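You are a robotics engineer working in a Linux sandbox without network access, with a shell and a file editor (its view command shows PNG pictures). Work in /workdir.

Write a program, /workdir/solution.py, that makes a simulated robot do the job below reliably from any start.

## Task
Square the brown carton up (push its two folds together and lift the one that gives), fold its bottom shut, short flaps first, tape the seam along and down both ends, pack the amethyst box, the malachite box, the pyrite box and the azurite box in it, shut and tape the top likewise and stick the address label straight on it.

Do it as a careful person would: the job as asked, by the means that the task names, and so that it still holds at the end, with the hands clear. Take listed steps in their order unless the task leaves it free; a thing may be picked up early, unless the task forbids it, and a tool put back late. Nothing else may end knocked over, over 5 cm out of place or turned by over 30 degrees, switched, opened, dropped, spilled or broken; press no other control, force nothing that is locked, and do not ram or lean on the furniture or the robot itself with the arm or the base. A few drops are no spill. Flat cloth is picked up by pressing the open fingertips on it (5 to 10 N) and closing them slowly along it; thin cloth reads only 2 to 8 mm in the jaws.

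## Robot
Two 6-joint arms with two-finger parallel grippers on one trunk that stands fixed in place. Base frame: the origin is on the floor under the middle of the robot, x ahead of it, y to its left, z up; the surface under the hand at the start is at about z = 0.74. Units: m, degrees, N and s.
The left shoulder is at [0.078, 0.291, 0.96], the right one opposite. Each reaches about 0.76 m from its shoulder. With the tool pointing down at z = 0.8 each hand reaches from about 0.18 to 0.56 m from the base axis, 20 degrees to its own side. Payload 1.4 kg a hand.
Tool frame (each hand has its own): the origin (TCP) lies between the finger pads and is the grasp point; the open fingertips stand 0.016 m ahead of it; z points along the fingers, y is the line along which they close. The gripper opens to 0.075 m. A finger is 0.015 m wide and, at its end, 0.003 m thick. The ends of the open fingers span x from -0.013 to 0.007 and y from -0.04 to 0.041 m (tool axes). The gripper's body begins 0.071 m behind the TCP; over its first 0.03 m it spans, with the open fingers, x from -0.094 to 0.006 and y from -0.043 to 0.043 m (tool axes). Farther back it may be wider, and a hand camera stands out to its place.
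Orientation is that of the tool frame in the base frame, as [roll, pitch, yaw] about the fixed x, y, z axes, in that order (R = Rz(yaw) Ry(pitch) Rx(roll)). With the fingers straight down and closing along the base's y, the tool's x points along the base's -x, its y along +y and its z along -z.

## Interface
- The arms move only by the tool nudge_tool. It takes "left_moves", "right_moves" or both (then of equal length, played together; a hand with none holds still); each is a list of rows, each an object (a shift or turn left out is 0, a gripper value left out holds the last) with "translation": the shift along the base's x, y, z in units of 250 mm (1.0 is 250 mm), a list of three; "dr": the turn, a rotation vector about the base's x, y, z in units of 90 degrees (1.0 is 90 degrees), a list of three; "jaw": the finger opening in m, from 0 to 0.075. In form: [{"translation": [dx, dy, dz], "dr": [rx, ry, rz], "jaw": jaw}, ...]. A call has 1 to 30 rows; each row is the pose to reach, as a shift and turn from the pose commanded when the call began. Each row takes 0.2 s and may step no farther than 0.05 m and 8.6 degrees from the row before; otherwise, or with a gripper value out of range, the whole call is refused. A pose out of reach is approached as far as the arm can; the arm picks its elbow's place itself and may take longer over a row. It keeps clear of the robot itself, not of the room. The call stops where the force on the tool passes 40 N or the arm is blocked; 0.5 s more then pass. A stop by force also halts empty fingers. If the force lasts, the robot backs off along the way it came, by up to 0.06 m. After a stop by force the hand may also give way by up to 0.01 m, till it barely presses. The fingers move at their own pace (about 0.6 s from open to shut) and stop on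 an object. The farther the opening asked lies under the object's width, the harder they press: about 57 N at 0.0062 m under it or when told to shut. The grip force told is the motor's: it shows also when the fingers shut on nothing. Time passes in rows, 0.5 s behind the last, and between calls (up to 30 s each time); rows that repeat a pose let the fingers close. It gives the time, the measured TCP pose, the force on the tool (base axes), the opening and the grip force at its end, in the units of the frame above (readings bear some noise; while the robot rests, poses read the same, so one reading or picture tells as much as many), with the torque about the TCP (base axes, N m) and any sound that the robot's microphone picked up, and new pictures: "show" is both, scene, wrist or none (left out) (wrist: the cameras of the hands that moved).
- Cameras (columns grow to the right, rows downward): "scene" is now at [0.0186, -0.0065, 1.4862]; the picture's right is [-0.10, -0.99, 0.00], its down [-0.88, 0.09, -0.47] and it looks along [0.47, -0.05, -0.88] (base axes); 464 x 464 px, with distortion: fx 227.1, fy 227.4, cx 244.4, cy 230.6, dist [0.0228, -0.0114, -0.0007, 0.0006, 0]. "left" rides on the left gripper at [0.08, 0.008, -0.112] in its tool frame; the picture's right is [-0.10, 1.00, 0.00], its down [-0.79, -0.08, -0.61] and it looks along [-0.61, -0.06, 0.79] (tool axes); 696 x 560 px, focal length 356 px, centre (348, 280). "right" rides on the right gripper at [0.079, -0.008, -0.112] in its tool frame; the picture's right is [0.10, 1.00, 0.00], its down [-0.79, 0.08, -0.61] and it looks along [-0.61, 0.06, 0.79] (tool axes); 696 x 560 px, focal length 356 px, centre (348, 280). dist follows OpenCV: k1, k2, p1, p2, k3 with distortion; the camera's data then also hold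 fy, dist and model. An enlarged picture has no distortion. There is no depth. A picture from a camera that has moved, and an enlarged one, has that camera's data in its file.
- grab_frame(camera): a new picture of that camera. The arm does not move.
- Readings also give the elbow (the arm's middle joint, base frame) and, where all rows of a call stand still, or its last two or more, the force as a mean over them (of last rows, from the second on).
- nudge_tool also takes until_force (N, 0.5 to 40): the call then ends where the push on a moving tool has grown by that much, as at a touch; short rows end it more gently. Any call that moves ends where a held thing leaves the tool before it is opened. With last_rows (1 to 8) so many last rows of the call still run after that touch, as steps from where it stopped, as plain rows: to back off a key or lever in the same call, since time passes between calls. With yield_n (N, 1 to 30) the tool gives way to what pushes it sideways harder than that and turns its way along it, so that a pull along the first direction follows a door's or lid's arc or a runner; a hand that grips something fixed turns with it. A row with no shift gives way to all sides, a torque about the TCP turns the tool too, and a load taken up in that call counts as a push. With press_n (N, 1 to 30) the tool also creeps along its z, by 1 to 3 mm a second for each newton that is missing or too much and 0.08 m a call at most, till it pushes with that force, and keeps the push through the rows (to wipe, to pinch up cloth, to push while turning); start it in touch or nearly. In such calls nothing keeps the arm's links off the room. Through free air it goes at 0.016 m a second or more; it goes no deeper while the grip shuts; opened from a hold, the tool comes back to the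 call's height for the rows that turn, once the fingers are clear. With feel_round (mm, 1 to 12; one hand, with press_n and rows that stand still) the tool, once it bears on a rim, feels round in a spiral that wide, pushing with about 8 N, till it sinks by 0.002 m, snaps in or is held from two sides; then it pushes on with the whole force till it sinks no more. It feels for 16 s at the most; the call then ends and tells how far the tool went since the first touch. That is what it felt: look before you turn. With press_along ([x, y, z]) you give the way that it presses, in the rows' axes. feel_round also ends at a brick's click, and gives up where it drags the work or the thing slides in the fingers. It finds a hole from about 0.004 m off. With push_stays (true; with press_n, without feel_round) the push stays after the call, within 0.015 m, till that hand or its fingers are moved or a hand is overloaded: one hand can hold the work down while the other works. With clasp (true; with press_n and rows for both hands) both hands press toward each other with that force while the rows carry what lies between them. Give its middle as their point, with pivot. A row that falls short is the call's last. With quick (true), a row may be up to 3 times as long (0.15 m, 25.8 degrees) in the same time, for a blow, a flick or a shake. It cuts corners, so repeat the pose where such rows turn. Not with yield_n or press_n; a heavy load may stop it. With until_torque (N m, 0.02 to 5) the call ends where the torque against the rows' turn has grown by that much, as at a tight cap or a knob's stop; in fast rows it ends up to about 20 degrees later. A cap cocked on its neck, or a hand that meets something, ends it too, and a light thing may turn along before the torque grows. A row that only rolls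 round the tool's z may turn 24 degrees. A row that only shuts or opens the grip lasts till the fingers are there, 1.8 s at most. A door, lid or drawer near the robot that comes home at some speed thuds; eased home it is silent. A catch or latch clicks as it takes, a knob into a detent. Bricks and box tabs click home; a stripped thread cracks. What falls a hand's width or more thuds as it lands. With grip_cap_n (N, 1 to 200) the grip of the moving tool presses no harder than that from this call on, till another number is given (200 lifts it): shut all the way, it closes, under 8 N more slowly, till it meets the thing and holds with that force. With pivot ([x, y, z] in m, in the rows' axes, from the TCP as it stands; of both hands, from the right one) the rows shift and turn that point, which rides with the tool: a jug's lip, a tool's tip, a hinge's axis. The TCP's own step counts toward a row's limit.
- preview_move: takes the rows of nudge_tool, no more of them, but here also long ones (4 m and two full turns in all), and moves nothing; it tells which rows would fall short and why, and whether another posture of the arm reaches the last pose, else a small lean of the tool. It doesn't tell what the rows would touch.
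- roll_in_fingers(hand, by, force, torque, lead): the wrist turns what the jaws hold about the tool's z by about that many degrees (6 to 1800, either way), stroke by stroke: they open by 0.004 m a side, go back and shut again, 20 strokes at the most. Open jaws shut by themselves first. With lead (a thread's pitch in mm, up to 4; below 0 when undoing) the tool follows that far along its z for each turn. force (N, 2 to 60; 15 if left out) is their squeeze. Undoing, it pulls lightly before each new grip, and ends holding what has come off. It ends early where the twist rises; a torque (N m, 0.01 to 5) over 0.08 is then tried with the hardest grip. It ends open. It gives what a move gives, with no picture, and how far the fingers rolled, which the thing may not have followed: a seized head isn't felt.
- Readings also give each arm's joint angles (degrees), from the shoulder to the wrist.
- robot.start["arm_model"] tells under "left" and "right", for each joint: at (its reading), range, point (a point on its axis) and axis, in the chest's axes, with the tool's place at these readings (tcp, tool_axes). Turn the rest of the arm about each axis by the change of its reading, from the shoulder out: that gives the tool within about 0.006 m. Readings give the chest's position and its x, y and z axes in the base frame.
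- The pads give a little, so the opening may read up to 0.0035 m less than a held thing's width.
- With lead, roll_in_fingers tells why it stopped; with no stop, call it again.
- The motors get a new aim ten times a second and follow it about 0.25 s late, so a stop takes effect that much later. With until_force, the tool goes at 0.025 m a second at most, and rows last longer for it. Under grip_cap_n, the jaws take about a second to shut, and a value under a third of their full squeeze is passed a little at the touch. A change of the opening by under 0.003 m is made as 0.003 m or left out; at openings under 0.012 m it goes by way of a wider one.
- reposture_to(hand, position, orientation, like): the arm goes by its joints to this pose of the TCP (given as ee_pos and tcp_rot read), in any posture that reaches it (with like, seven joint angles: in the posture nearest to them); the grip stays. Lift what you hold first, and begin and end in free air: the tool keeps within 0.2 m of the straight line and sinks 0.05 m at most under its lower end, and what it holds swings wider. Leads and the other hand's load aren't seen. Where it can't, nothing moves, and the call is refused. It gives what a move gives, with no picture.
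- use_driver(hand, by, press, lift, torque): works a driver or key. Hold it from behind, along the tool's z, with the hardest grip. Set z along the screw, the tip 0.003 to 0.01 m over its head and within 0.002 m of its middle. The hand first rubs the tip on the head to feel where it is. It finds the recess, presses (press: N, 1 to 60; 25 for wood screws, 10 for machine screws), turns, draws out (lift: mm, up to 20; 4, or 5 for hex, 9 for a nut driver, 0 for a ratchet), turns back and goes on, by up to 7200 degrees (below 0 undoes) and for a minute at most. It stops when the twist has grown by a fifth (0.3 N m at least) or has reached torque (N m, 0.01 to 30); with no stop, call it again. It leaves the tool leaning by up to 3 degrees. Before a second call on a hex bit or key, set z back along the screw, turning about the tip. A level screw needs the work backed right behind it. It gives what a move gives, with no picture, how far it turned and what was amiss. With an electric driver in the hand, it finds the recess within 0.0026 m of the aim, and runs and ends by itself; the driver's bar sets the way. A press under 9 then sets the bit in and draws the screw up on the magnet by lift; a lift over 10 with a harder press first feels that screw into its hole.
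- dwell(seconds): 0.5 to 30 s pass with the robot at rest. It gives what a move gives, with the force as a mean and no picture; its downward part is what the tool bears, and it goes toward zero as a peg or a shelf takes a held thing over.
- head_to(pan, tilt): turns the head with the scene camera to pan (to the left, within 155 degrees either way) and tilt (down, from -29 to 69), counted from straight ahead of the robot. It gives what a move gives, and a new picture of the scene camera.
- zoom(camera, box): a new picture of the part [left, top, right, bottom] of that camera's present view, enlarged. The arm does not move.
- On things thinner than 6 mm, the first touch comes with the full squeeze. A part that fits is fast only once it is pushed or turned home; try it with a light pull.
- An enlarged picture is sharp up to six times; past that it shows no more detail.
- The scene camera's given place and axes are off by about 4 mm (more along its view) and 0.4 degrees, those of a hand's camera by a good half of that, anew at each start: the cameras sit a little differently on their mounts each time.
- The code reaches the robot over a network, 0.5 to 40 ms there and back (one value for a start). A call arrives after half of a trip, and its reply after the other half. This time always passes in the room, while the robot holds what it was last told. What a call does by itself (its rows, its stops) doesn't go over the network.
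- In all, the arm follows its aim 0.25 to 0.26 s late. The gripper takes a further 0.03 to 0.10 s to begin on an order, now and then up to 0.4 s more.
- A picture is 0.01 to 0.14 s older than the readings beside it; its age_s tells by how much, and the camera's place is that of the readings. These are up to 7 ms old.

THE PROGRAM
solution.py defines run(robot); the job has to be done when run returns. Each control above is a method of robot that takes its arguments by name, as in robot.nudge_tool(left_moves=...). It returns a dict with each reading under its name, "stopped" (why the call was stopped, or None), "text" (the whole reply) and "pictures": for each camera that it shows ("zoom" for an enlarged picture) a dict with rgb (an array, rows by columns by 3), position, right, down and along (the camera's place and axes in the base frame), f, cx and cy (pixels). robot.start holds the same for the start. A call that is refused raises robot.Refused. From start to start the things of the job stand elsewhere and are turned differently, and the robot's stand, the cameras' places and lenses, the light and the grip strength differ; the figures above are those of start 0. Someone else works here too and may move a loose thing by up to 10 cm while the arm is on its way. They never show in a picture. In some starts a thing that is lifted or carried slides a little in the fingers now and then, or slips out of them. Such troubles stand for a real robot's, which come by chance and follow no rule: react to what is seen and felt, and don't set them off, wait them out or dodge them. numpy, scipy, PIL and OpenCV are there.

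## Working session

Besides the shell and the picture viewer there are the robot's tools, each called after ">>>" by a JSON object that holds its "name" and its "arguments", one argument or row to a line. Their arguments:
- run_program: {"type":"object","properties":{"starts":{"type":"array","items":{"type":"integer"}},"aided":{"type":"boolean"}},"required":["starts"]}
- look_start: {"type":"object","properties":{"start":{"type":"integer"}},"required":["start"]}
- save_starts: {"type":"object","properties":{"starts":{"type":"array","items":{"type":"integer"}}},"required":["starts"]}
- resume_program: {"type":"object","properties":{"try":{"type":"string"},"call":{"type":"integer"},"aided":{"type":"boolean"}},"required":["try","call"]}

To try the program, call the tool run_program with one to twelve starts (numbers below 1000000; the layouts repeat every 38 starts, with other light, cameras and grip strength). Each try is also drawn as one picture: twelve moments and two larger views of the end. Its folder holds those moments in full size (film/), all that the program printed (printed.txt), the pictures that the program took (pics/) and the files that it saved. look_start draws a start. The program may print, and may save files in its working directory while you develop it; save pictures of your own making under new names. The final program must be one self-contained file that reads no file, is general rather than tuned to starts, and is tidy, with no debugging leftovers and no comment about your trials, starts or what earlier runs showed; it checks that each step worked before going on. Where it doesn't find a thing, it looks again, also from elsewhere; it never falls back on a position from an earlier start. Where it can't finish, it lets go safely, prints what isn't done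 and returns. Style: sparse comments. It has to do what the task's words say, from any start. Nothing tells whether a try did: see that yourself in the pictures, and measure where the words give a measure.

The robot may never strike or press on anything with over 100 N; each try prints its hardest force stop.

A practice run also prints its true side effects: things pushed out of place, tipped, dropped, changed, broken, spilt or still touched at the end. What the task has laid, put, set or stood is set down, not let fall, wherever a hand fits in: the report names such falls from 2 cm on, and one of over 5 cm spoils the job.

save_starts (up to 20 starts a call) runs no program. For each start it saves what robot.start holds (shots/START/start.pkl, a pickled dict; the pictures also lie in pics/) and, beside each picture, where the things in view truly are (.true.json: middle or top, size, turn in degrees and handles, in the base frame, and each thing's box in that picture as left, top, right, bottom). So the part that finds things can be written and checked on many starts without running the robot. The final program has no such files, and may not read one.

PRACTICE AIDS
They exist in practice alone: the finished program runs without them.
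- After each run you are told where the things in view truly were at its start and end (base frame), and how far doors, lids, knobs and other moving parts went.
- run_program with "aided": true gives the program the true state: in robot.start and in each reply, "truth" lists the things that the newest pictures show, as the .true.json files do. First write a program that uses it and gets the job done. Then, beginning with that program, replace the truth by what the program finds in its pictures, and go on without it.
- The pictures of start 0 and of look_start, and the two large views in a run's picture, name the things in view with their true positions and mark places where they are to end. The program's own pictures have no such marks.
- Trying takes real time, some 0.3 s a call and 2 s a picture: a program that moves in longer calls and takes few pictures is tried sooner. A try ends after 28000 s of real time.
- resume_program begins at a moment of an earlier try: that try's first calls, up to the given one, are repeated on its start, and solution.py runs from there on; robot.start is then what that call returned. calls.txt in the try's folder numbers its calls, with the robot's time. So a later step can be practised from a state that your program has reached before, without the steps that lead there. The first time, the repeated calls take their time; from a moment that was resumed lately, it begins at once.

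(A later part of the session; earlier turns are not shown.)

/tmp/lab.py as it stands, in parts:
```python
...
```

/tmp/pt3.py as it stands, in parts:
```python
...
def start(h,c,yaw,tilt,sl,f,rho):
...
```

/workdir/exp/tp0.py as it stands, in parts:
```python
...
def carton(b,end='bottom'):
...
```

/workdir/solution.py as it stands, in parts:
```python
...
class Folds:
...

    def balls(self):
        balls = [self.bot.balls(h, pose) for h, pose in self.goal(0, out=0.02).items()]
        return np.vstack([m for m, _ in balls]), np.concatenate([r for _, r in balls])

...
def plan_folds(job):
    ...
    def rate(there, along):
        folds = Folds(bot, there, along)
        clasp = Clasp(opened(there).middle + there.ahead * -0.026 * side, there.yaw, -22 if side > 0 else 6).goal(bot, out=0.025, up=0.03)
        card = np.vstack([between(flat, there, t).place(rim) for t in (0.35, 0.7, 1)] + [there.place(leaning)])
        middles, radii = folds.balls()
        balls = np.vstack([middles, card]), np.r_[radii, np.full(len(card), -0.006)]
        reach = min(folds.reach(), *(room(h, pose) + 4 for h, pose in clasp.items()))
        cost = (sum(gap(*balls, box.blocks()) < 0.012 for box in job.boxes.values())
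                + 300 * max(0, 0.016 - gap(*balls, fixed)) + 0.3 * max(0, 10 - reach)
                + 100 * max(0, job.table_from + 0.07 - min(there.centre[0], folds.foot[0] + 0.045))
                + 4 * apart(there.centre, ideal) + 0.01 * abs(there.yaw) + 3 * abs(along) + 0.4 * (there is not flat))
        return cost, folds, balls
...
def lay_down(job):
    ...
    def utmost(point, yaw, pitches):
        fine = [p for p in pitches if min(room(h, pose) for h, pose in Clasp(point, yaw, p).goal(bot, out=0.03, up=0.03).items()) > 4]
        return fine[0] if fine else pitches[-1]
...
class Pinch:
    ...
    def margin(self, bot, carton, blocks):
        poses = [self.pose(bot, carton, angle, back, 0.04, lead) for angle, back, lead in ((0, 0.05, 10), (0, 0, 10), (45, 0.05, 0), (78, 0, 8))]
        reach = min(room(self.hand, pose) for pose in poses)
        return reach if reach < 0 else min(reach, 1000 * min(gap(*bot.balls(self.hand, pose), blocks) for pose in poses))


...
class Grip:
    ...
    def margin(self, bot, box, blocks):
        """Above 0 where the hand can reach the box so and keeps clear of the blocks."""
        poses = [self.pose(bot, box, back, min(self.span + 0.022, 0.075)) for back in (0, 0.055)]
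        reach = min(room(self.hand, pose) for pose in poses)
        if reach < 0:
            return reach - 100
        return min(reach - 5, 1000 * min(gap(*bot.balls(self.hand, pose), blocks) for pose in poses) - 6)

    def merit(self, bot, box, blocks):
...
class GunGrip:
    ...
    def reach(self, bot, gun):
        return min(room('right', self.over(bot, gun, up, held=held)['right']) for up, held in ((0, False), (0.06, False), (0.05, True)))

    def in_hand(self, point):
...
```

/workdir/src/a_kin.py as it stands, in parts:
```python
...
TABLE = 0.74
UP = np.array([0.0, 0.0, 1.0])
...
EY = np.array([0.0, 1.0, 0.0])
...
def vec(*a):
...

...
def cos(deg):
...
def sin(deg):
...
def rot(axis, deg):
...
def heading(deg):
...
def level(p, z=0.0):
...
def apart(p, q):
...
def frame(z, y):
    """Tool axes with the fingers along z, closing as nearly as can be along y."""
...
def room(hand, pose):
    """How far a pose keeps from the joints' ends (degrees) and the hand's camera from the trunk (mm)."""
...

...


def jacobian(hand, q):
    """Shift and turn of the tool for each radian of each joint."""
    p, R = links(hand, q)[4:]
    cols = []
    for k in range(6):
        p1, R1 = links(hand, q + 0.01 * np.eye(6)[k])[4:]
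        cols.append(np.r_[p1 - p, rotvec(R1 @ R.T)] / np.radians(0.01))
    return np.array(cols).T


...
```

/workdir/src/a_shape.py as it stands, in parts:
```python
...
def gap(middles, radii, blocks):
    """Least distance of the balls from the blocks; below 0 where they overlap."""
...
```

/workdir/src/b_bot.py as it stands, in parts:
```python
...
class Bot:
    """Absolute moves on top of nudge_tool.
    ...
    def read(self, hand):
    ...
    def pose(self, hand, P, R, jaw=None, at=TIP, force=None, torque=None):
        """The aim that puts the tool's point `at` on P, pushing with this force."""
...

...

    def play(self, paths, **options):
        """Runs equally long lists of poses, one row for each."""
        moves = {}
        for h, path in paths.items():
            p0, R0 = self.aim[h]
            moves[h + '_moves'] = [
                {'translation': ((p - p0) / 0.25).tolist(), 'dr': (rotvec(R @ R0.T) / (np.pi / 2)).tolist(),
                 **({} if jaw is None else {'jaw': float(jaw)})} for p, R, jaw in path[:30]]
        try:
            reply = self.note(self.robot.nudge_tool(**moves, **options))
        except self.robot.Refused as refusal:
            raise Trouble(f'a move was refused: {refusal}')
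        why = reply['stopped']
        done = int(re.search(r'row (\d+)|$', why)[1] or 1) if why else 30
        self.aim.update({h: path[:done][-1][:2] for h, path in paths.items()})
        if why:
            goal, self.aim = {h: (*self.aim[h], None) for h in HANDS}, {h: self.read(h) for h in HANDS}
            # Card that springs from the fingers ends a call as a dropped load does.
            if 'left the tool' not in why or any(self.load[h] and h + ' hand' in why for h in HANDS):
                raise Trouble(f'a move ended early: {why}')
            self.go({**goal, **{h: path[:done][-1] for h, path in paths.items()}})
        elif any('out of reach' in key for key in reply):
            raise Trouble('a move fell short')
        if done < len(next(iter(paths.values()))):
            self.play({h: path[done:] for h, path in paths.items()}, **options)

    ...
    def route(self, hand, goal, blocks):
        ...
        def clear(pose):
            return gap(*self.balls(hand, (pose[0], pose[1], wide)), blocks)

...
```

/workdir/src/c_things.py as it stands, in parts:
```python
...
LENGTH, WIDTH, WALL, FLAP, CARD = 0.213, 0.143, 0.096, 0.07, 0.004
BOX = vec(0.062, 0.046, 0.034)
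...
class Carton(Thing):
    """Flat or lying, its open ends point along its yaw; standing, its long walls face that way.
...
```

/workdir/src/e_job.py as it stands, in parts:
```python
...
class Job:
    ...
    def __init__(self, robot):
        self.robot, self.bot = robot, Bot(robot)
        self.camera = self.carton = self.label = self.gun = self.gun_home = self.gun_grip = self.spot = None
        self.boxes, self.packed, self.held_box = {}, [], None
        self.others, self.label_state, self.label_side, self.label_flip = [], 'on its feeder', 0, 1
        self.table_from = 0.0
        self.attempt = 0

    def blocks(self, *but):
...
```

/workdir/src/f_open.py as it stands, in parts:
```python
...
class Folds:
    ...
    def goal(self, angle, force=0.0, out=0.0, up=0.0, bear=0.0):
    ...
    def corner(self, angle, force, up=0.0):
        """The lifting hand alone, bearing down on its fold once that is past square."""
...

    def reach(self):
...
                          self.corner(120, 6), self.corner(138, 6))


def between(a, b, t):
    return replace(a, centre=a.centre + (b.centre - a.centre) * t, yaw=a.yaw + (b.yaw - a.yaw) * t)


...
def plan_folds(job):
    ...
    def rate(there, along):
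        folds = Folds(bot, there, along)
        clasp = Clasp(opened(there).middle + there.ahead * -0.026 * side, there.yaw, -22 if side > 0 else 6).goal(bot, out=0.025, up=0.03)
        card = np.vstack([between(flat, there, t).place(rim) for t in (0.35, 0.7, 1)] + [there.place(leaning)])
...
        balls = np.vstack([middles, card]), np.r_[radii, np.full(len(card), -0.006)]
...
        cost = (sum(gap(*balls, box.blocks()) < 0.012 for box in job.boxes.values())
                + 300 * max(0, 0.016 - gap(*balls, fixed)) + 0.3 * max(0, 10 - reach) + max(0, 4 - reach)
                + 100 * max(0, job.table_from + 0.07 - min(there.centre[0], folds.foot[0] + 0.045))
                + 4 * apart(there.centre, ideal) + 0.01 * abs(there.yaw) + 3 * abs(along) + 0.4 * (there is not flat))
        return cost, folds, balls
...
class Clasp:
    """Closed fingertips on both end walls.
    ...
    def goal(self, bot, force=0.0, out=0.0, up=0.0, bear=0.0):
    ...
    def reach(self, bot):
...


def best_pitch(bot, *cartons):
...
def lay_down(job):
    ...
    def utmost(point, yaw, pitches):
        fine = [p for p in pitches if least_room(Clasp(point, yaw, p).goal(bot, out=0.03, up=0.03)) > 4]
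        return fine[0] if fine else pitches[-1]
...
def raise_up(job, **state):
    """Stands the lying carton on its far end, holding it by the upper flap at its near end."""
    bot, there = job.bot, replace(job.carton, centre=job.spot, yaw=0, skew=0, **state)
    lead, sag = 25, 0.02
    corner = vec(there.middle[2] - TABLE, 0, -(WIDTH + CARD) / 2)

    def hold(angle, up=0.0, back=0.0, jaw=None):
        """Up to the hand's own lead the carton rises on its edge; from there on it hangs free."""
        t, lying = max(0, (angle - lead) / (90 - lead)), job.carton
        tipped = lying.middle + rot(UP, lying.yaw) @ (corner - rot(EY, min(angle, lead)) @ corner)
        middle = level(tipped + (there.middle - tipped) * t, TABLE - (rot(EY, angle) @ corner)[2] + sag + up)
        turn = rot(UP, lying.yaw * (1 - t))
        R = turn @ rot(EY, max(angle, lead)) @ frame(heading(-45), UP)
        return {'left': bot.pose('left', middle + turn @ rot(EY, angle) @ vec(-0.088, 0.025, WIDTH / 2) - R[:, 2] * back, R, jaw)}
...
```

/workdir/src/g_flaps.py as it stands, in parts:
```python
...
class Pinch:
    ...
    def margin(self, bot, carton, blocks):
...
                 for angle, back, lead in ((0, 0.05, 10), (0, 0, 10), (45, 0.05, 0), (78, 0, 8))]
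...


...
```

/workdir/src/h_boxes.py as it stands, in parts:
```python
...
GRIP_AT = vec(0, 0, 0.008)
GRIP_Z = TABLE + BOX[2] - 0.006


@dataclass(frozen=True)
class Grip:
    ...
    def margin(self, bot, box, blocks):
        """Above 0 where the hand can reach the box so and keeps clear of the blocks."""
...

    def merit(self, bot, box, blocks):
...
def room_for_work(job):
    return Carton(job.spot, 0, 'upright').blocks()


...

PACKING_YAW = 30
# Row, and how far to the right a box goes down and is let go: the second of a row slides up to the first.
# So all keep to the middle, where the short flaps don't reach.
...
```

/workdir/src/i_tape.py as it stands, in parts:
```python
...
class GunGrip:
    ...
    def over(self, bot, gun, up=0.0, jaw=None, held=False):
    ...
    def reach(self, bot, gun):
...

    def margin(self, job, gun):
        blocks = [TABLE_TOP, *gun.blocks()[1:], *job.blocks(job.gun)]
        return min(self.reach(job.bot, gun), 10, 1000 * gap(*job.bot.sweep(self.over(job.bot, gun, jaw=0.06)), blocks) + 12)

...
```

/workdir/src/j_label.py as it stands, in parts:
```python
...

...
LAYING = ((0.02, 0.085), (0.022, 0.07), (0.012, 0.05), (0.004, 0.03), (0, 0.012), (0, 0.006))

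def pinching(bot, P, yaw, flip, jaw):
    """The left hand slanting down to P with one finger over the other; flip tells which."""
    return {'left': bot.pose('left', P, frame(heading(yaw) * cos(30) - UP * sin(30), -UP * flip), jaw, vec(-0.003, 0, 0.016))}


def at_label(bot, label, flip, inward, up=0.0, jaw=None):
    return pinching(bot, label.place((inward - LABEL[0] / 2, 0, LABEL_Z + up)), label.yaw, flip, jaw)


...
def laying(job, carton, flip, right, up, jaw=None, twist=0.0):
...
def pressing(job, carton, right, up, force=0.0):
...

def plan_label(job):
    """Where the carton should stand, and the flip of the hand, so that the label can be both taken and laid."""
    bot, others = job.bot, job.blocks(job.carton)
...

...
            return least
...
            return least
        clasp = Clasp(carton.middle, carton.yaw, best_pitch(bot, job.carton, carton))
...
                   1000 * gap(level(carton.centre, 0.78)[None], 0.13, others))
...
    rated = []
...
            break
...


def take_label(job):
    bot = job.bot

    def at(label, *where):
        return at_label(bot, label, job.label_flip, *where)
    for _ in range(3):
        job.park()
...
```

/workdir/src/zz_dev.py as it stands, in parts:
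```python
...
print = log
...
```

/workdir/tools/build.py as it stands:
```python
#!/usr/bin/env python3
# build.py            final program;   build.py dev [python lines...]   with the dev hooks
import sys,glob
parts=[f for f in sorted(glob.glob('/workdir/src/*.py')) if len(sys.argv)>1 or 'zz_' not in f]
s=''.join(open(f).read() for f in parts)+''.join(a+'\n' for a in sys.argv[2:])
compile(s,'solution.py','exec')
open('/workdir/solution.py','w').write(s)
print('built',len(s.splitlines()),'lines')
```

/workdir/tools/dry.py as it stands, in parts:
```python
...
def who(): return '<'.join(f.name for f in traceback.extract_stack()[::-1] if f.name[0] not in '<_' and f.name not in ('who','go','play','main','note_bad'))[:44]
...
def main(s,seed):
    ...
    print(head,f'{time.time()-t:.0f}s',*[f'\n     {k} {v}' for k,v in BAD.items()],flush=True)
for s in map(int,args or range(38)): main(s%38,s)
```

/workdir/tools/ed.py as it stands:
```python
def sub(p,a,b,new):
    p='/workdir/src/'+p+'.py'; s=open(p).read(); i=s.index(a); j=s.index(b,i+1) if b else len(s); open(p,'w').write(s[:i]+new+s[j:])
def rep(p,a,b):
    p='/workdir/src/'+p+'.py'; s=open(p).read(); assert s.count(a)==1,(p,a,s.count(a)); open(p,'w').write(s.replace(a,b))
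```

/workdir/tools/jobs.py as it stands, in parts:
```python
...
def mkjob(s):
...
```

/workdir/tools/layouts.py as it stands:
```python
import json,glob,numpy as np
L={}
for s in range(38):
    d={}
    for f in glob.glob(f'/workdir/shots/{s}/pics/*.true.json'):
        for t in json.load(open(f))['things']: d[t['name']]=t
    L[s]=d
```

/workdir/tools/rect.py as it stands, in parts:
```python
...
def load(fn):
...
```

```bash
cd /workdir && cat > /tmp/e.py <<'E'
exec(open('/workdir/tools/ed.py').read())
rep('j_label',"PEELING = ((0, 0.005), (-0.02, 0.01), (-0.05, 0.02), (-0.09, 0.045), (-0.11, 0.09))","PEELING = ((0, 0.005), (-0.02, 0.012), (-0.045, 0.03), (-0.075, 0.06), (-0.095, 0.1))")
sub('j_label','def plan_label(','def take_label(','''def plan_label(job):
    """Where the carton should stand, and the flip of the hand, so that the label can be both taken and laid."""
    bot, others = job.bot, job.blocks(job.carton)
    taking = {flip: [at_label(bot, job.label, flip, *where)['left'] for where in ((-0.035, 0.03, 0.03), (-0.025, 0, 0.03), *PEELING)]
              for flip in (1, -1)}
    reach = {flip: min(room('left', pose) for pose in poses) for flip, poses in taking.items()}
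    swept = {flip: bot.sweep(*({'left': pose} for pose in poses)) for flip, poses in taking.items()}

    def margin(carton, flip):
        least = min(reach[flip], 1000 * gap(*swept[flip], carton.blocks()) - 6)
        if least < -8:
            return least
        goals = [laying(job, carton, flip, *where, twist=twist) for where in (LAYING[0], (-0.08, 0.06)) for twist in (-5, 5)]
        least = min(least, least_room(*goals, pressing(job, carton, 0.035, 0.035), pressing(job, carton, -0.04, 0.035)))
        if carton is job.carton or least < 0:
            return least
        clasp = Clasp(carton.middle, carton.yaw, best_pitch(bot, job.carton, carton))
        return min(least, clasp.reach(bot), 1000 * gap(*bot.sweep(clasp.goal(bot, out=0.03)), others),
                   1000 * gap(level(carton.centre, 0.78)[None], 0.13, others))
    places = [replace(job.carton, centre=job.spot + vec(x, y, 0), yaw=yaw) for x in np.arange(-0.03, 0.1, 0.03)
              for y in np.arange(0, -0.14, -0.025) for yaw in (0, 20, 30) if job.spot[0] + x > job.table_from + 0.08]
    places.sort(key=lambda carton: apart(carton.centre, job.spot) + carton.yaw / 600)
    rated = []
    for plan in itertools.product([job.carton, *places], (1, -1)):
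        rated.append((margin(*plan), plan))
        if rated[-1][0] >= min(7, max(reach.values())):
            break
    return max(rated, key=lambda r: r[0])[1]


''')
rep('b_bot','''    def play(self, paths''','''    def sweep(self, *goals):
        """The balls of the arms at all these goals."""
        balls = [self.balls(h, pose) for goal in goals for h, pose in goal.items()]
        return np.vstack([middles for middles, _ in balls]), np.concatenate([radii for _, radii in balls])

    def play(self, paths''')
rep('a_kin','''def jacobian(''','''def least_room(*goals):
    return min(room(hand, pose) for goal in goals for hand, pose in goal.items())


def jacobian(''')
sub('f_open','    def balls(self):','def between(','''    def reach(self):
        return least_room(self.goal(0, out=0.02, up=0.06), self.goal(0, 8, bear=5), self.goal(6, 21, bear=5), self.goal(92, 4),
                          self.corner(120, 6), self.corner(138, 6))


''')
rep('f_open','middles, radii = folds.balls()','middles, radii = bot.sweep(folds.goal(0, out=0.02))')
rep('f_open',"reach = min(folds.reach(), *(room(h, pose) + 4 for h, pose in clasp.items()))","reach = min(folds.reach(), least_room(clasp) + 4)")
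rep('f_open',"""        goals = self.goal(bot, out=0.035, up=0.03), self.goal(bot, out=0.025), self.goal(bot, 3.5)
        return min(room(h, pose) for goal in goals for h, pose in goal.items())
""","""        return least_room(self.goal(bot, out=0.035, up=0.03), self.goal(bot, out=0.025), self.goal(bot, 3.5))
""")
rep('f_open',"if min(room(h, pose) for h, pose in Clasp(point, yaw, p).goal(bot, out=0.03, up=0.03).items()) > 4]","if least_room(Clasp(point, yaw, p).goal(bot, out=0.03, up=0.03)) > 4]")
rep('g_flaps',"""        poses = [self.pose(bot, carton, angle, back, 0.04, lead) for angle, back, lead in ((0, 0.05, 10), (0, 0, 10), (45, 0.05, 0), (78, 0, 8))]
        reach = min(room(self.hand, pose) for pose in poses)
        return reach if reach < 0 else min(reach, 1000 * min(gap(*bot.balls(self.hand, pose), blocks) for pose in poses))
""","""        goals = [{self.hand: self.pose(bot, carton, angle, back, 0.04, lead)}
                 for angle, back, lead in ((0, 0.05, 10), (0, 0, 10), (45, 0.05, 0), (78, 0, 8))]
        reach = least_room(*goals)
        return reach if reach < 0 else min(reach, 1000 * gap(*bot.sweep(*goals), blocks))
""")
rep('h_boxes',"""        poses = [self.pose(bot, box, back, min(self.span + 0.022, 0.075)) for back in (0, 0.055)]
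        reach = min(room(self.hand, pose) for pose in poses)
        if reach < 0:
            return reach - 100
        return min(reach - 5, 1000 * min(gap(*bot.balls(self.hand, pose), blocks) for pose in poses) - 6)
""","""        goals = [{self.hand: self.pose(bot, box, back, min(self.span + 0.022, 0.075))} for back in (0, 0.055)]
        reach = least_room(*goals)
        return reach - 100 if reach < 0 else min(reach - 5, 1000 * gap(*bot.sweep(*goals), blocks) - 6)
""")
rep('i_tape',"""        return min(room('right', self.over(bot, gun, up, held=held)['right']) for up, held in ((0, False), (0.06, False), (0.05, True)))
""","""        return least_room(self.over(bot, gun), self.over(bot, gun, 0.06), self.over(bot, gun, 0.05, held=True))
""")
rep('i_tape',"gap(*job.bot.balls('right', self.over(job.bot, gun, jaw=0.06)['right']), blocks)","gap(*job.bot.sweep(self.over(job.bot, gun, jaw=0.06)), blocks)")
E
python3 /tmp/e.py; python3 /tmp/lab.py | awk '$0~/-> \[0. 0.\] 0 1/{n++;next}{print}END{print n,"stay"}'; grep -n "Trouble\|fell short" /dev/null; python3 - <<'E'
import pickle
st=pickle.load(open('/workdir/shots/0/start.pkl','rb'))
print([j['range'] for j in st['arm_model']['left']['joints']] if 'joints' in st['arm_model']['left'] else st['arm_model']['left'])
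E
```

```text
0 [ 0.53 -0.01] 16 [ 0.34 -0.14] -> [-0.03  -0.125] 30 -1 take 29 gap 12 lay 34 clasp 8 0.8s
3 [0.61 0.03] 0 [ 0.37 -0.11] -> [-0.03  -0.025] 30 -1 take 45 gap 14 lay 19 clasp 8 2.5s
5 [0.58 0.09] 13 [ 0.37 -0.11] -> [-0.03 -0.05] 20 -1 take 35 gap 18 lay 18 clasp 8 0.5s
6 [0.47 0.1 ] -12 [ 0.37 -0.11] -> [0. 0.] 30 -1 take 15 gap 54 lay 18 clasp 8 1.0s
7 [0.58 0.08] 4 [ 0.35 -0.13] -> [ 0.    -0.025] 20 -1 take 42 gap 15 lay 22 clasp 8 0.3s
9 [0.52 0.02] 12 [ 0.34 -0.13] -> [-0.03 -0.1 ] 30 -1 take 30 gap 14 lay 33 clasp 8 0.5s
11 [0.51 0.07] 0 [ 0.35 -0.13] -> [ 0.    -0.025] 20 -1 take 38 gap 17 lay 17 clasp 8 0.3s
12 [0.55 0.11] 9 [ 0.37 -0.11] -> [ 0.   -0.05] 20 -1 take 37 gap 24 lay 16 clasp 10 0.3s
13 [0.53 0.07] 5 [ 0.37 -0.1 ] -> [ 0.    -0.075] 20 -1 take 36 gap 22 lay 17 clasp 10 0.4s
14 [0.64 0.12] 17 [ 0.39 -0.08] -> [ 0.    -0.025] 30 -1 take 38 gap 20 lay 20 clasp 11 0.4s
15 [0.56 0.07] 0 [ 0.35 -0.12] -> [ 0.   -0.05] 20 -1 take 43 gap 23 lay 18 clasp 8 1.8s
16 [0.52 0.14] 13 [ 0.37 -0.09] -> [ 0.   -0.05] 20 -1 take 33 gap 34 lay 14 clasp 10 0.4s
17 [0.44 0.22] 0 [ 0.37 -0.07] -> [0. 0.] 30 -1 take 2 gap 106 lay 13 clasp 8 0.2s
20 [0.44 0.12] 5 [ 0.37 -0.1 ] -> [0. 0.] 30 -1 take 30 gap 32 lay 17 clasp 8 0.3s
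23 [0.47 0.16] -3 [ 0.37 -0.07] -> [0. 0.] 30 -1 take 12 gap 51 lay 13 clasp 8 0.2s
24 [0.52 0.07] 18 [ 0.37 -0.11] -> [ 0.06  -0.075] 20 -1 take 29 gap 19 lay 13 clasp 17 0.4s
25 [0.51 0.17] 0 [ 0.37 -0.07] -> [0. 0.] 30 -1 take 19 gap 28 lay 13 clasp 8 0.8s
26 [0.61 0.16] 8 [ 0.37 -0.07] -> [ 0.    -0.025] 30 -1 take 46 gap 29 lay 16 clasp 8 2.2s
29 [0.52 0.03] 16 [ 0.35 -0.13] -> [-0.03  -0.125] 20 -1 take 29 gap 20 lay 25 clasp 8 0.6s
30 [0.41 0.12] -1 [ 0.35 -0.11] -> [0. 0.] 20 -1 take 20 gap 61 lay 13 clasp 8 0.2s
34 [ 0.66 -0.  ] -6 [ 0.44 -0.07] -> [ 0.   -0.05] 0 1 take 11 gap 16 lay 32 clasp 51 0.2s
17 stay
{'at': [26.58, 8.21, 0.0, 93.62, 78.29, 89.62, 26.5], 'range': [[-148.0, 173.0], [-88.0, 118.0], [0.0, 0.0], [2.0, 175.0], [-88.0, 88.0], [2.0, 178.0], [-118.0, 118.0]], 'point': [[0.06, 0.3, -0.0409], [0.0779, 0.291, 0.0], [0.0779, 0.291, 0.0], [0.1116, 0.2742, 0.2613], [0.337, 0.1614, 0.2698], [0.3722, 0.1438, 0.1957], [0.3367, 0.1613, 0.1605]], 'axis': [[0.0, 0.0, -1.0], [0.4474, 0.8943, 0.0], [0.0, 0.0, 0.0], [0.4474, 0.8943, 0.0], [0.4474, 0.8943, 0.0], [0.8943, -0.4474, -0.0021], [0.0049, 0.005, 1.0]], 'slides': [False, False, False, False, False, False, False], 'tcp': [0.2921, 0.1607, 0.0297], 'tool_axes': [[-1.0, 0.0013, 0.0049], [0.0012, 1.0, -0.005], [-0.0049, -0.005, -1.0]]}
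```

```bash
cd /workdir && cat > /tmp/e.py <<'E'
exec(open('/workdir/tools/ed.py').read())
p='/workdir/src/j_label.py'; s=open(p).read()
s=s.replace('''def pinching(bot, P, yaw, flip, jaw):
    """The left hand slanting down to P with one finger over the other; flip tells which."""
    return {'left': bot.pose('left', P, frame(heading(yaw) * cos(30) - UP * sin(30), -UP * flip), jaw, vec(-0.003, 0, 0.016))}
''','''def pinching(bot, P, yaw, hold, jaw):
    """The left hand slanting down to P with one finger over the other; the hold tells how steeply, and which."""
    slant, flip = hold
    return {'left': bot.pose('left', P, frame(heading(yaw) * cos(slant) - UP * sin(slant), -UP * flip), jaw, vec(-0.003, 0, 0.016))}
''')
head,tail=s.split('def at_label(')
tail=tail.replace('label_flip','label_hold').replace('flip','hold').replace('for hold in (1, -1)}','for hold in HOLDS}').replace("*places], (1, -1))","*places], HOLDS)").replace('and the hold of the hand','and how to hold the label').replace('so that the label can be both','so that it can be both')
head=head.replace('PEELING =','HOLDS = ((30, 1), (30, -1), (38, -1))\nPEELING =')
open(p,'w').write(head+'def at_label('+tail)
rep('e_job',"self.label_side, self.label_flip = [], 'on its feeder', 0, 1","self.label_side, self.label_hold = [], 'on its feeder', 0, None")
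E
python3 /tmp/e.py; sed -i 's/for hold in HOLDS}/for hold in HOLDS}/' src/j_label.py; python3 /tmp/lab.py | grep -c "(38"; python3 /tmp/lab.py | grep "(38"
```

```text
7
0 [ 0.53 -0.01] 16 [ 0.34 -0.14] -> [-0.03  -0.125] 30 (38, -1) take 33 gap 22 lay 35 clasp 8 1.0s
3 [0.61 0.03] 0 [ 0.37 -0.11] -> [-0.03  -0.025] 20 (38, -1) take 50 gap 16 lay 14 clasp 8 1.7s
5 [0.58 0.09] 13 [ 0.37 -0.11] -> [-0.03  -0.025] 30 (38, -1) take 42 gap 25 lay 26 clasp 8 0.8s
7 [0.58 0.08] 4 [ 0.35 -0.13] -> [0. 0.] 30 (38, -1) take 48 gap 13 lay 27 clasp 8 0.3s
14 [0.64 0.12] 17 [ 0.39 -0.08] -> [0. 0.] 30 (38, -1) take 44 gap 25 lay 17 clasp 13 0.3s
17 [0.44 0.22] 0 [ 0.37 -0.07] -> [0. 0.] 30 (38, -1) take 8 gap 106 lay 18 clasp 8 0.3s
26 [0.61 0.16] 8 [ 0.37 -0.07] -> [0. 0.] 30 (38, -1) take 52 gap 25 lay 18 clasp 8 0.9s
```

```bash
cd /workdir && cat > /tmp/e.py <<'E'
exec(open('/workdir/tools/ed.py').read())
p='/workdir/src/j_label.py'; s=open(p).read()
s=s.replace('''def pinching(bot, P, yaw, hold, jaw):
    """The left hand slanting down to P with one finger over the other; the hold tells how steeply, and which."""
    slant, flip = hold
    return {'left': bot.pose('left', P, frame(heading(yaw) * cos(slant) - UP * sin(slant), -UP * flip), jaw, vec(-0.003, 0, 0.016))}
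''','''def pinching(bot, P, yaw, flip, jaw):
    """The left hand slanting down to P with one finger over the other; flip tells which."""
    return {'left': bot.pose('left', P, frame(heading(yaw) * cos(36) - UP * sin(36), -UP * flip), jaw, vec(-0.003, 0, 0.016))}
''')
s=s.replace('and how to hold the label, so that it can be both','and the flip of the hand, so that the label can be both').replace('HOLDS = ((30, 1), (30, -1), (38, -1))\n','').replace('HOLDS','(1, -1)')
import re
s=re.sub(r'\bhold\b(?!=)','flip',s).replace('label_hold','label_flip')
open(p,'w').write(s)
rep('e_job',"self.label_side, self.label_hold = [], 'on its feeder', 0, None","self.label_side, self.label_flip = [], 'on its feeder', 0, 1")
E
python3 /tmp/e.py; sed -n 1,60p src/j_label.py; python3 /tmp/lab.py | awk '$0~/-> \[0. 0.\] 0 1/{n++;next}{print}END{print n,"stay"}'; (python3 tools/dry.py $(seq 0 18) > /tmp/d1.txt 2>&1 &  python3 tools/dry.py $(seq 19 37) > /tmp/d2.txt 2>&1; wait); cat /tmp/d1.txt /tmp/d2.txt | grep -B1 -E "^     |TROUBLE|Error" | grep -v "^--"
```

```text
< truncated: earlier output is in /tmp/bash_jobs.1000/b5a69d4e39a3/stdout >
02)


def laying(job, carton, flip, right, up, jaw=None, twist=0.0):
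    return pinching(job.bot, label_place(job, carton, right - 0.043, up), carton.yaw - 90 - twist, flip, jaw)


def pressing(job, carton, right, up, force=0.0):
    return {'right': job.bot.pose('right', label_place(job, carton, right, up), down(carton.yaw / 2, 10, 25), 0, force=-UP * force)}


def plan_label(job):
    """Where the carton should stand, and the flip of the hand, so that the label can be both taken and laid."""
    bot, others = job.bot, job.blocks(job.carton)
    taking = {flip: [at_label(bot, job.label, flip, *where)['left'] for where in ((-0.035, 0.03, 0.03), (-0.025, 0, 0.03), *PEELING)]
              for flip in (1, -1)}
    reach = {flip: min(room('left', pose) for pose in poses) for flip, poses in taking.items()}
    swept = {flip: bot.sweep(*({'left': pose} for pose in poses)) for flip, poses in taking.items()}

    def margin(carton, flip):
        least = min(reach[flip], 1000 * gap(*swept[flip], carton.blocks()) - 6)
        if least < -8:
            return least
        goals = [laying(job, carton, flip, *where, twist=twist) for where in (LAYING[0], (-0.08, 0.06)) for twist in (-5, 5)]
        least = min(least, least_room(*goals, pressing(job, carton, 0.035, 0.035), pressing(job, carton, -0.04, 0.035)))
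        if carton is job.carton or least < 0:
            return least
        clasp = Clasp(carton.middle, carton.yaw, best_pitch(bot, job.carton, carton))
        return min(least, clasp.reach(bot), 1000 * gap(*bot.sweep(clasp.goal(bot, out=0.03)), others),
                   1000 * gap(level(carton.centre, 0.78)[None], 0.13, others))
    places = [replace(job.carton, centre=job.spot + vec(x, y, 0), yaw=yaw) for x in np.arange(-0.03, 0.1, 0.03)
              for y in np.arange(0, -0.14, -0.025) for yaw in (0, 20, 30) if job.spot[0] + x > job.table_from + 0.08]
    places.sort(key=lambda carton: apart(carton.centre, job.spot) + carton.yaw / 600)
    rated = []
    for plan in itertools.product([job.carton, *places], (1, -1)):
        rated.append((margin(*plan), plan))
        if rated[-1][0] >= min(7, max(reach.values())):
            break
    return max(rated, key=lambda r: r[0])[1]


0 [ 0.53 -0.01] 16 [ 0.34 -0.14] -> [-0.03  -0.125] 30 -1 take 34 gap 21 lay 35 clasp 8 0.5s
3 [0.61 0.03] 0 [ 0.37 -0.11] -> [-0.03  -0.025] 20 -1 take 49 gap 15 lay 15 clasp 8 0.3s
5 [0.58 0.09] 13 [ 0.37 -0.11] -> [-0.03  -0.025] 30 -1 take 40 gap 22 lay 24 clasp 8 0.5s
7 [0.58 0.08] 4 [ 0.35 -0.13] -> [ 0.    -0.025] 20 -1 take 46 gap 18 lay 21 clasp 8 0.3s
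9 [0.52 0.02] 12 [ 0.34 -0.13] -> [-0.03 -0.1 ] 30 -1 take 36 gap 14 lay 34 clasp 8 0.5s
11 [0.51 0.07] 0 [ 0.35 -0.13] -> [ 0.    -0.025] 20 -1 take 43 gap 17 lay 16 clasp 8 0.2s
12 [0.55 0.11] 9 [ 0.37 -0.11] -> [ 0.   -0.05] 20 -1 take 42 gap 24 lay 14 clasp 10 0.4s
13 [0.53 0.07] 5 [ 0.37 -0.1 ] -> [ 0.    -0.075] 20 -1 take 41 gap 22 lay 15 clasp 10 0.4s
14 [0.64 0.12] 17 [ 0.39 -0.08] -> [0. 0.] 30 -1 take 43 gap 22 lay 17 clasp 13 0.2s
15 [0.56 0.07] 0 [ 0.35 -0.12] -> [ 0.   -0.05] 20 -1 take 47 gap 23 lay 17 clasp 8 0.4s
16 [0.52 0.14] 13 [ 0.37 -0.09] -> [-0.03 -0.05] 20 -1 take 39 gap 27 lay 15 clasp 8 0.6s
17 [0.44 0.22] 0 [ 0.37 -0.07] -> [0. 0.] 30 -1 take 6 gap 106 lay 18 clasp 8 0.2s
18 [0.56 0.12] 0 [ 0.37 -0.07] -> [-0.03  -0.025] 30 -1 take 40 gap 15 lay 18 clasp 8 2.6s
20 [0.44 0.12] 5 [ 0.37 -0.1 ] -> [0. 0.] 30 -1 take 33 gap 32 lay 21 clasp 8 0.3s
23 [0.47 0.16] -3 [ 0.37 -0.07] -> [0. 0.] 30 -1 take 17 gap 51 lay 18 clasp 8 0.9s
24 [0.52 0.07] 18 [ 0.37 -0.11] -> [ 0.  -0.1] 20 -1 take 35 gap 23 lay 18 clasp 10 0.5s
26 [0.61 0.16] 8 [ 0.37 -0.07] -> [0. 0.] 30 -1 take 50 gap 22 lay 18 clasp 8 0.9s
29 [0.52 0.03] 16 [ 0.35 -0.13] -> [-0.03  -0.125] 20 -1 take 35 gap 22 lay 25 clasp 8 0.7s
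30 [0.41 0.12] -1 [ 0.35 -0.11] -> [0. 0.] 30 -1 take 23 gap 63 lay 21 clasp 8 0.3s
34 [ 0.66 -0.  ] -6 [ 0.44 -0.07] -> [ 0.   -0.05] 0 1 take 8 gap 16 lay 38 clasp 51 0.2s
18 stay
Still running in the background as job /tmp/bash_jobs.1000/b5a69d4e39a3 (pid 16930).
```

```bash
cd /workdir && python3 tools/build.py dev && cp -r src old/src3 && cat /tmp/d1.txt /tmp/d2.txt | grep -B1 -E "^     |TROUBLE|Error" | grep -v "^--"; wc -l /tmp/d1.txt /tmp/d2.txt
```

```text
built 2234 lines
6 edge 0.2 spot [ 0.37 -0.11] 31s 
     reach left push_open<square_up (-5, [24, 23, 143, -8, 63, 41])
20 edge 0.25 spot [ 0.37 -0.09] 31s
21 edge 0.3 spot [ 0.39 -0.12] TROUBLE pack the boxes the amethyst box cannot be reached
23 edge 0.2 spot [ 0.37 -0.07] 19s 
     reach left travel<travel<take_box<pack (-3, [-29, -11, 136, 51, 90, 3])
34 edge 0.35 spot [ 0.43 -0.06] 28s 
     reach left raise_up<stand_up (-12, [28, 64, 14, 79, 50, -53]) 
     reach left travel<travel<hover<fold_short_flaps (-3, [23, 56, 20, 82, 52, -51])
  20 /tmp/d1.txt
  23 /tmp/d2.txt
  43 total
```

```bash
cd /workdir && cat > /tmp/q.py <<'E'
import sys; sys.argv=['x','99']
s=open('/workdir/tools/dry.py').read().replace("for s in map(int,args or range(38)): main(s%38,s)","")
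exec(s)
_p0=Bot.play
def _p1(self,paths,**o):
    for h,path in paths.items():
        bad=[(i,round(room(h,p)),np.round(p[0],3).tolist()) for i,p in enumerate(path) if room(h,p)<0]
        if bad: print(who(),h,len(path),bad[:2],bad[-1], 'carton',np.round(JOB.carton.centre,3),round(JOB.carton.yaw),JOB.carton.turned)
    _p0(self,paths,**o)
Bot.play=_p1
_tb=take_box
def take_box(job,name,grips):
    b=job.boxes[name]; g=max(grips,key=lambda g:g.merit(job.bot,b,job.blocks(b))); print('  take',name,np.round(b.centre[:2],3),round(b.yaw),g,round(g.margin(job.bot,b,job.blocks(b))),'label',np.round(job.label.centre[:2],2)); return _tb(job,name,grips)
for k in (6,21,23,34): main(k,k)
E
python3 /tmp/q.py
```

```text
  take amethyst [0.194 0.05 ] -79 Grip(hand='left', turn=0, lean=0, side=0) 15 label [0.47 0.1 ]
  take pyrite [0.314 0.089] 56 Grip(hand='left', turn=0, lean=0, side=0) 14 label [0.47 0.1 ]
push_open<square_up left 3 [(1, -2, [0.279, 0.092, 0.768]), (2, -2, [0.279, 0.092, 0.768])] (2, -2, [0.279, 0.092, 0.768]) carton [ 0.33 -0.11  0.  ] 12 False
push_open<square_up left 3 [(0, -2, [0.279, 0.092, 0.761]), (1, -2, [0.279, 0.092, 0.755])] (2, -2, [0.279, 0.092, 0.748]) carton [ 0.33 -0.11  0.  ] 12 False
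push_open<square_up left 9 [(0, -1, [0.281, 0.087, 0.75])] (0, -1, [0.281, 0.087, 0.75]) carton [ 0.33 -0.11  0.  ] 12 False
push_open<square_up left 4 [(0, -4, [0.281, 0.086, 0.755]), (1, -5, [0.28, 0.09, 0.771])] (1, -5, [0.28, 0.09, 0.771]) carton [ 0.315 -0.042  0.   ] 12 False
  take pyrite [0.445 0.3  ] 0 Grip(hand='left', turn=0, lean=0, side=0.0) 28 label [0.47 0.1 ]
  take amethyst [0.395 0.2  ] -45 Grip(hand='left', turn=0, lean=0, side=0.0) 11 label [0.47 0.1 ]
  take azurite [0.324 0.243] 73 Grip(hand='left', turn=0, lean=0, side=0.0) 36 label [0.47 0.1 ]
  take malachite [0.208 0.2  ] -25 Grip(hand='left', turn=0, lean=-8, side=0.0) 11 label [0.47 0.1 ]
6 edge 0.2 spot [ 0.37 -0.11] 29s 
     reach left push_open<square_up (-5, [24, 23, 143, -8, 63, 41])
  take pyrite [0.443 0.058] 58 Grip(hand='left', turn=0, lean=0, side=0) 24 label [0.63 0.1 ]
  take malachite [0.428 0.181] -81 Grip(hand='left', turn=0, lean=0, side=0.0) 31 label [0.63 0.1 ]
  take azurite [0.416 0.265] -9 Grip(hand='left', turn=0, lean=0, side=0.0) 32 label [0.63 0.1 ]
  take pyrite [0.445 0.075] 0 Grip(hand='left', turn=0, lean=0, side=0.0) 17 label [0.63 0.1 ]
  take amethyst [0.339 0.065] 1 Grip(hand='left', turn=0, lean=-8, side=0.0) -14 label [0.63 0.1 ]
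21 edge 0.3 spot [ 0.39 -0.12] TROUBLE pack the boxes the amethyst box cannot be reached
21 edge 0.3 spot [ 0.39 -0.12] 23s
  take amethyst [0.367 0.417] -84 Grip(hand='left', turn=0, lean=0, side=0.0) 17 label [0.46 0.17]
  take malachite [0.328 0.271] -43 Grip(hand='left', turn=0, lean=0, side=0.0) 30 label [0.46 0.17]
  take pyrite [0.214 0.183] -46 Grip(hand='left', turn=0, lean=0, side=0.0) 15 label [0.46 0.17]
  take azurite [0.218 0.273] 34 Grip(hand='left', turn=0, lean=0, side=0.0) 15 label [0.46 0.17]
travel<travel<take_box<take_box<pack left 8 [(3, -3, [0.218, 0.383, 0.884]), (4, -2, [0.226, 0.353, 0.87])] (4, -2, [0.226, 0.353, 0.87]) carton [ 0.37 -0.07  0.  ] 30 False
23 edge 0.2 spot [ 0.37 -0.07] 17s 
     reach left travel<travel<take_box<take_box<pack (-3, [-29, -11, 136, 51, 90, 3])
  take pyrite [0.485 0.108] -15 Grip(hand='left', turn=90, lean=0, side=0) 19 label [0.65 0.  ]
  take amethyst [0.475 0.022] -49 Grip(hand='left', turn=0, lean=15, side=0) 29 label [0.65 0.  ]
raise_up<stand_up left 12 [(4, -3, [0.51, -0.029, 0.986]), (5, -7, [0.512, -0.029, 0.98])] (8, -4, [0.513, -0.029, 0.966]) carton [ 0.43 -0.06  0.  ] 0 False
raise_up<stand_up left 6 [(2, 0, [0.512, -0.006, 0.982]), (3, -2, [0.512, 0.001, 0.991])] (5, -7, [0.512, 0.017, 1.008]) carton [ 0.43 -0.06  0.  ] 0 False
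travel<travel<hover<fold_short_flaps left 12 [(0, -3, [0.507, 0.026, 1.008]), (1, -1, [0.503, 0.034, 1.008])] (1, -1, [0.503, 0.034, 1.008]) carton [ 0.43 -0.06  0.  ] 0 False
  take malachite [0.391 0.157] 49 Grip(hand='left', turn=0, lean=0, side=0.0) 33 label [0.65 0.  ]
  take amethyst [0.395 0.375] 0 Grip(hand='left', turn=0, lean=0, side=0.0) 25 label [0.65 0.  ]
  take pyrite [0.395 0.275] 0 Grip(hand='left', turn=0, lean=0, side=0.0) 33 label [0.65 0.  ]
  take azurite [0.488 0.218] 86 Grip(hand='left', turn=0, lean=0, side=0.0) 21 label [0.65 0.  ]
34 edge 0.35 spot [ 0.43 -0.06] 28s 
     reach left raise_up<stand_up (-12, [28, 64, 14, 79, 50, -53]) 
     reach left travel<travel<hover<fold_short_flaps (-3, [23, 56, 20, 82, 52, -51])
```

```bash
cd /workdir && cat > /tmp/q.py <<'E'
import sys; sys.argv=sys.argv[:1]
exec(open('/workdir/tools/vis.py').read()); exec(open('/workdir/tools/jobs.py').read())
job=mkjob(34); bot=job.bot
for spot in ((0.45,-0.04),(0.44,-0.06),(0.4,-0.1),(0.37,-0.12),(0.34,-0.14)):
  for stance in ('bottom up','upright'):
    there=Carton(vec(*spot,0),0,stance); lying=Carton(vec(spot[0]+0.03,spot[1],0),0,'lying'); lead,sag=25,0.02
    corner = vec(there.middle[2] - TABLE, 0, -(WIDTH + CARD) / 2)
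    def hold(hd,yy,angle, up=0.0, back=0.0, jaw=None):
        t = max(0, (angle - lead) / (90 - lead))
        tipped = lying.middle + rot(UP, lying.yaw) @ (corner - rot(EY, min(angle, lead)) @ corner)
        middle = level(tipped + (there.middle - tipped) * t, TABLE - (rot(EY, angle) @ corner)[2] + sag + up)
        R = rot(EY, max(angle, lead)) @ frame(heading(hd), UP)
        return {'left': bot.pose('left', middle + rot(EY, angle) @ vec(-0.088, yy, WIDTH / 2) - R[:, 2] * back+vec(0.01,0,0), R, jaw)}
    print(spot,stance,*[f'{hd},{yy}:{least_room(*[hold(hd,yy,*a) for a in ((0,0,0.08),(0,-0.012),(25,0.016),(50,0.016),(70,0.016),(80,0.016),(92,0.006),(90,-0.012,0.065))]):.0f}' for hd,yy in ((-45,0.025),(-52,0.025),(-58,0.025),(-45,0.045),(-52,0.04))])
E
python3 /tmp/q.py
```

```text
(0.45, -0.04) bottom up -45,0.025:-20 -52,0.025:-2 -58,0.025:11 -45,0.045:-15 -52,0.04:1
(0.45, -0.04) upright -45,0.025:6 -52,0.025:11 -58,0.025:11 -45,0.045:10 -52,0.04:9
(0.44, -0.06) bottom up -45,0.025:-17 -52,0.025:2 -58,0.025:11 -45,0.045:-11 -52,0.04:6
(0.44, -0.06) upright -45,0.025:9 -52,0.025:12 -58,0.025:11 -45,0.045:11 -52,0.04:10
(0.4, -0.1) bottom up -45,0.025:2 -52,0.025:13 -58,0.025:11 -45,0.045:10 -52,0.04:11
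(0.4, -0.1) upright -45,0.025:18 -52,0.025:13 -58,0.025:11 -45,0.045:14 -52,0.04:11
(0.37, -0.12) bottom up -45,0.025:17 -52,0.025:15 -58,0.025:11 -45,0.045:16 -52,0.04:11
(0.37, -0.12) upright -45,0.025:20 -52,0.025:15 -58,0.025:11 -45,0.045:16 -52,0.04:11
(0.34, -0.14) bottom up -45,0.025:23 -52,0.025:17 -58,0.025:13 -45,0.045:19 -52,0.04:14
(0.34, -0.14) upright -45,0.025:23 -52,0.025:17 -58,0.025:13 -45,0.045:19 -52,0.04:14
```

```bash
cd /workdir && cat > /tmp/e.py <<'E'
exec(open('/workdir/tools/ed.py').read())
rep('f_open',"    lead, sag = 25, 0.02\n","    lead, sag, aslant = 25, 0.02, np.interp(job.spot[0], (0.38, 0.45), (-45, -57))\n")
rep('f_open',"frame(heading(-45), UP)","frame(heading(aslant), UP)")
rep('f_open',"least_room(self.goal(0, out=0.02, up=0.06), self.goal(0, 8, bear=5), self.goal(6, 21, bear=5), self.goal(92, 4),\n                          self.corner(120, 6), self.corner(138, 6))",
 "least_room(self.goal(0, out=0.02, up=0.04), self.goal(0, 8, bear=5), self.goal(6, 21, bear=5), self.goal(92, 4),\n                          self.goal(92, out=0.025, up=0.02), self.corner(120, 6), self.corner(138, 6))")
rep('h_boxes',"Carton(job.spot, 0, 'upright').blocks()","Carton(job.spot, PACKING_YAW, 'upright').blocks()")
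rep('h_boxes',"PACKING_YAW = 30\n","")
rep('h_boxes',"GRIP_Z = TABLE + BOX[2] - 0.006\n","GRIP_Z = TABLE + BOX[2] - 0.006\nPACKING_YAW = 30\n")
rep('b_bot',"return gap(*self.balls(hand, (pose[0], pose[1], wide)), blocks)","return min(gap(*self.balls(hand, (pose[0], pose[1], wide)), blocks), 0.021 + room(hand, pose) / 1000)")
E
python3 /tmp/e.py; python3 tools/dry.py 6 21 > /tmp/d1.txt & python3 tools/dry.py 23 34 2; wait; cat /tmp/d1.txt; python3 tools/build.py dev
```

```text
23 edge 0.2 spot [ 0.37 -0.07] 19s
34 edge 0.35 spot [ 0.43 -0.06] 30s
2 edge 0.35 spot [ 0.43 -0.06] 25s
6 edge 0.2 spot [ 0.37 -0.11] 18s
21 edge 0.3 spot [ 0.39 -0.12] 29s
built 2234 lines
```

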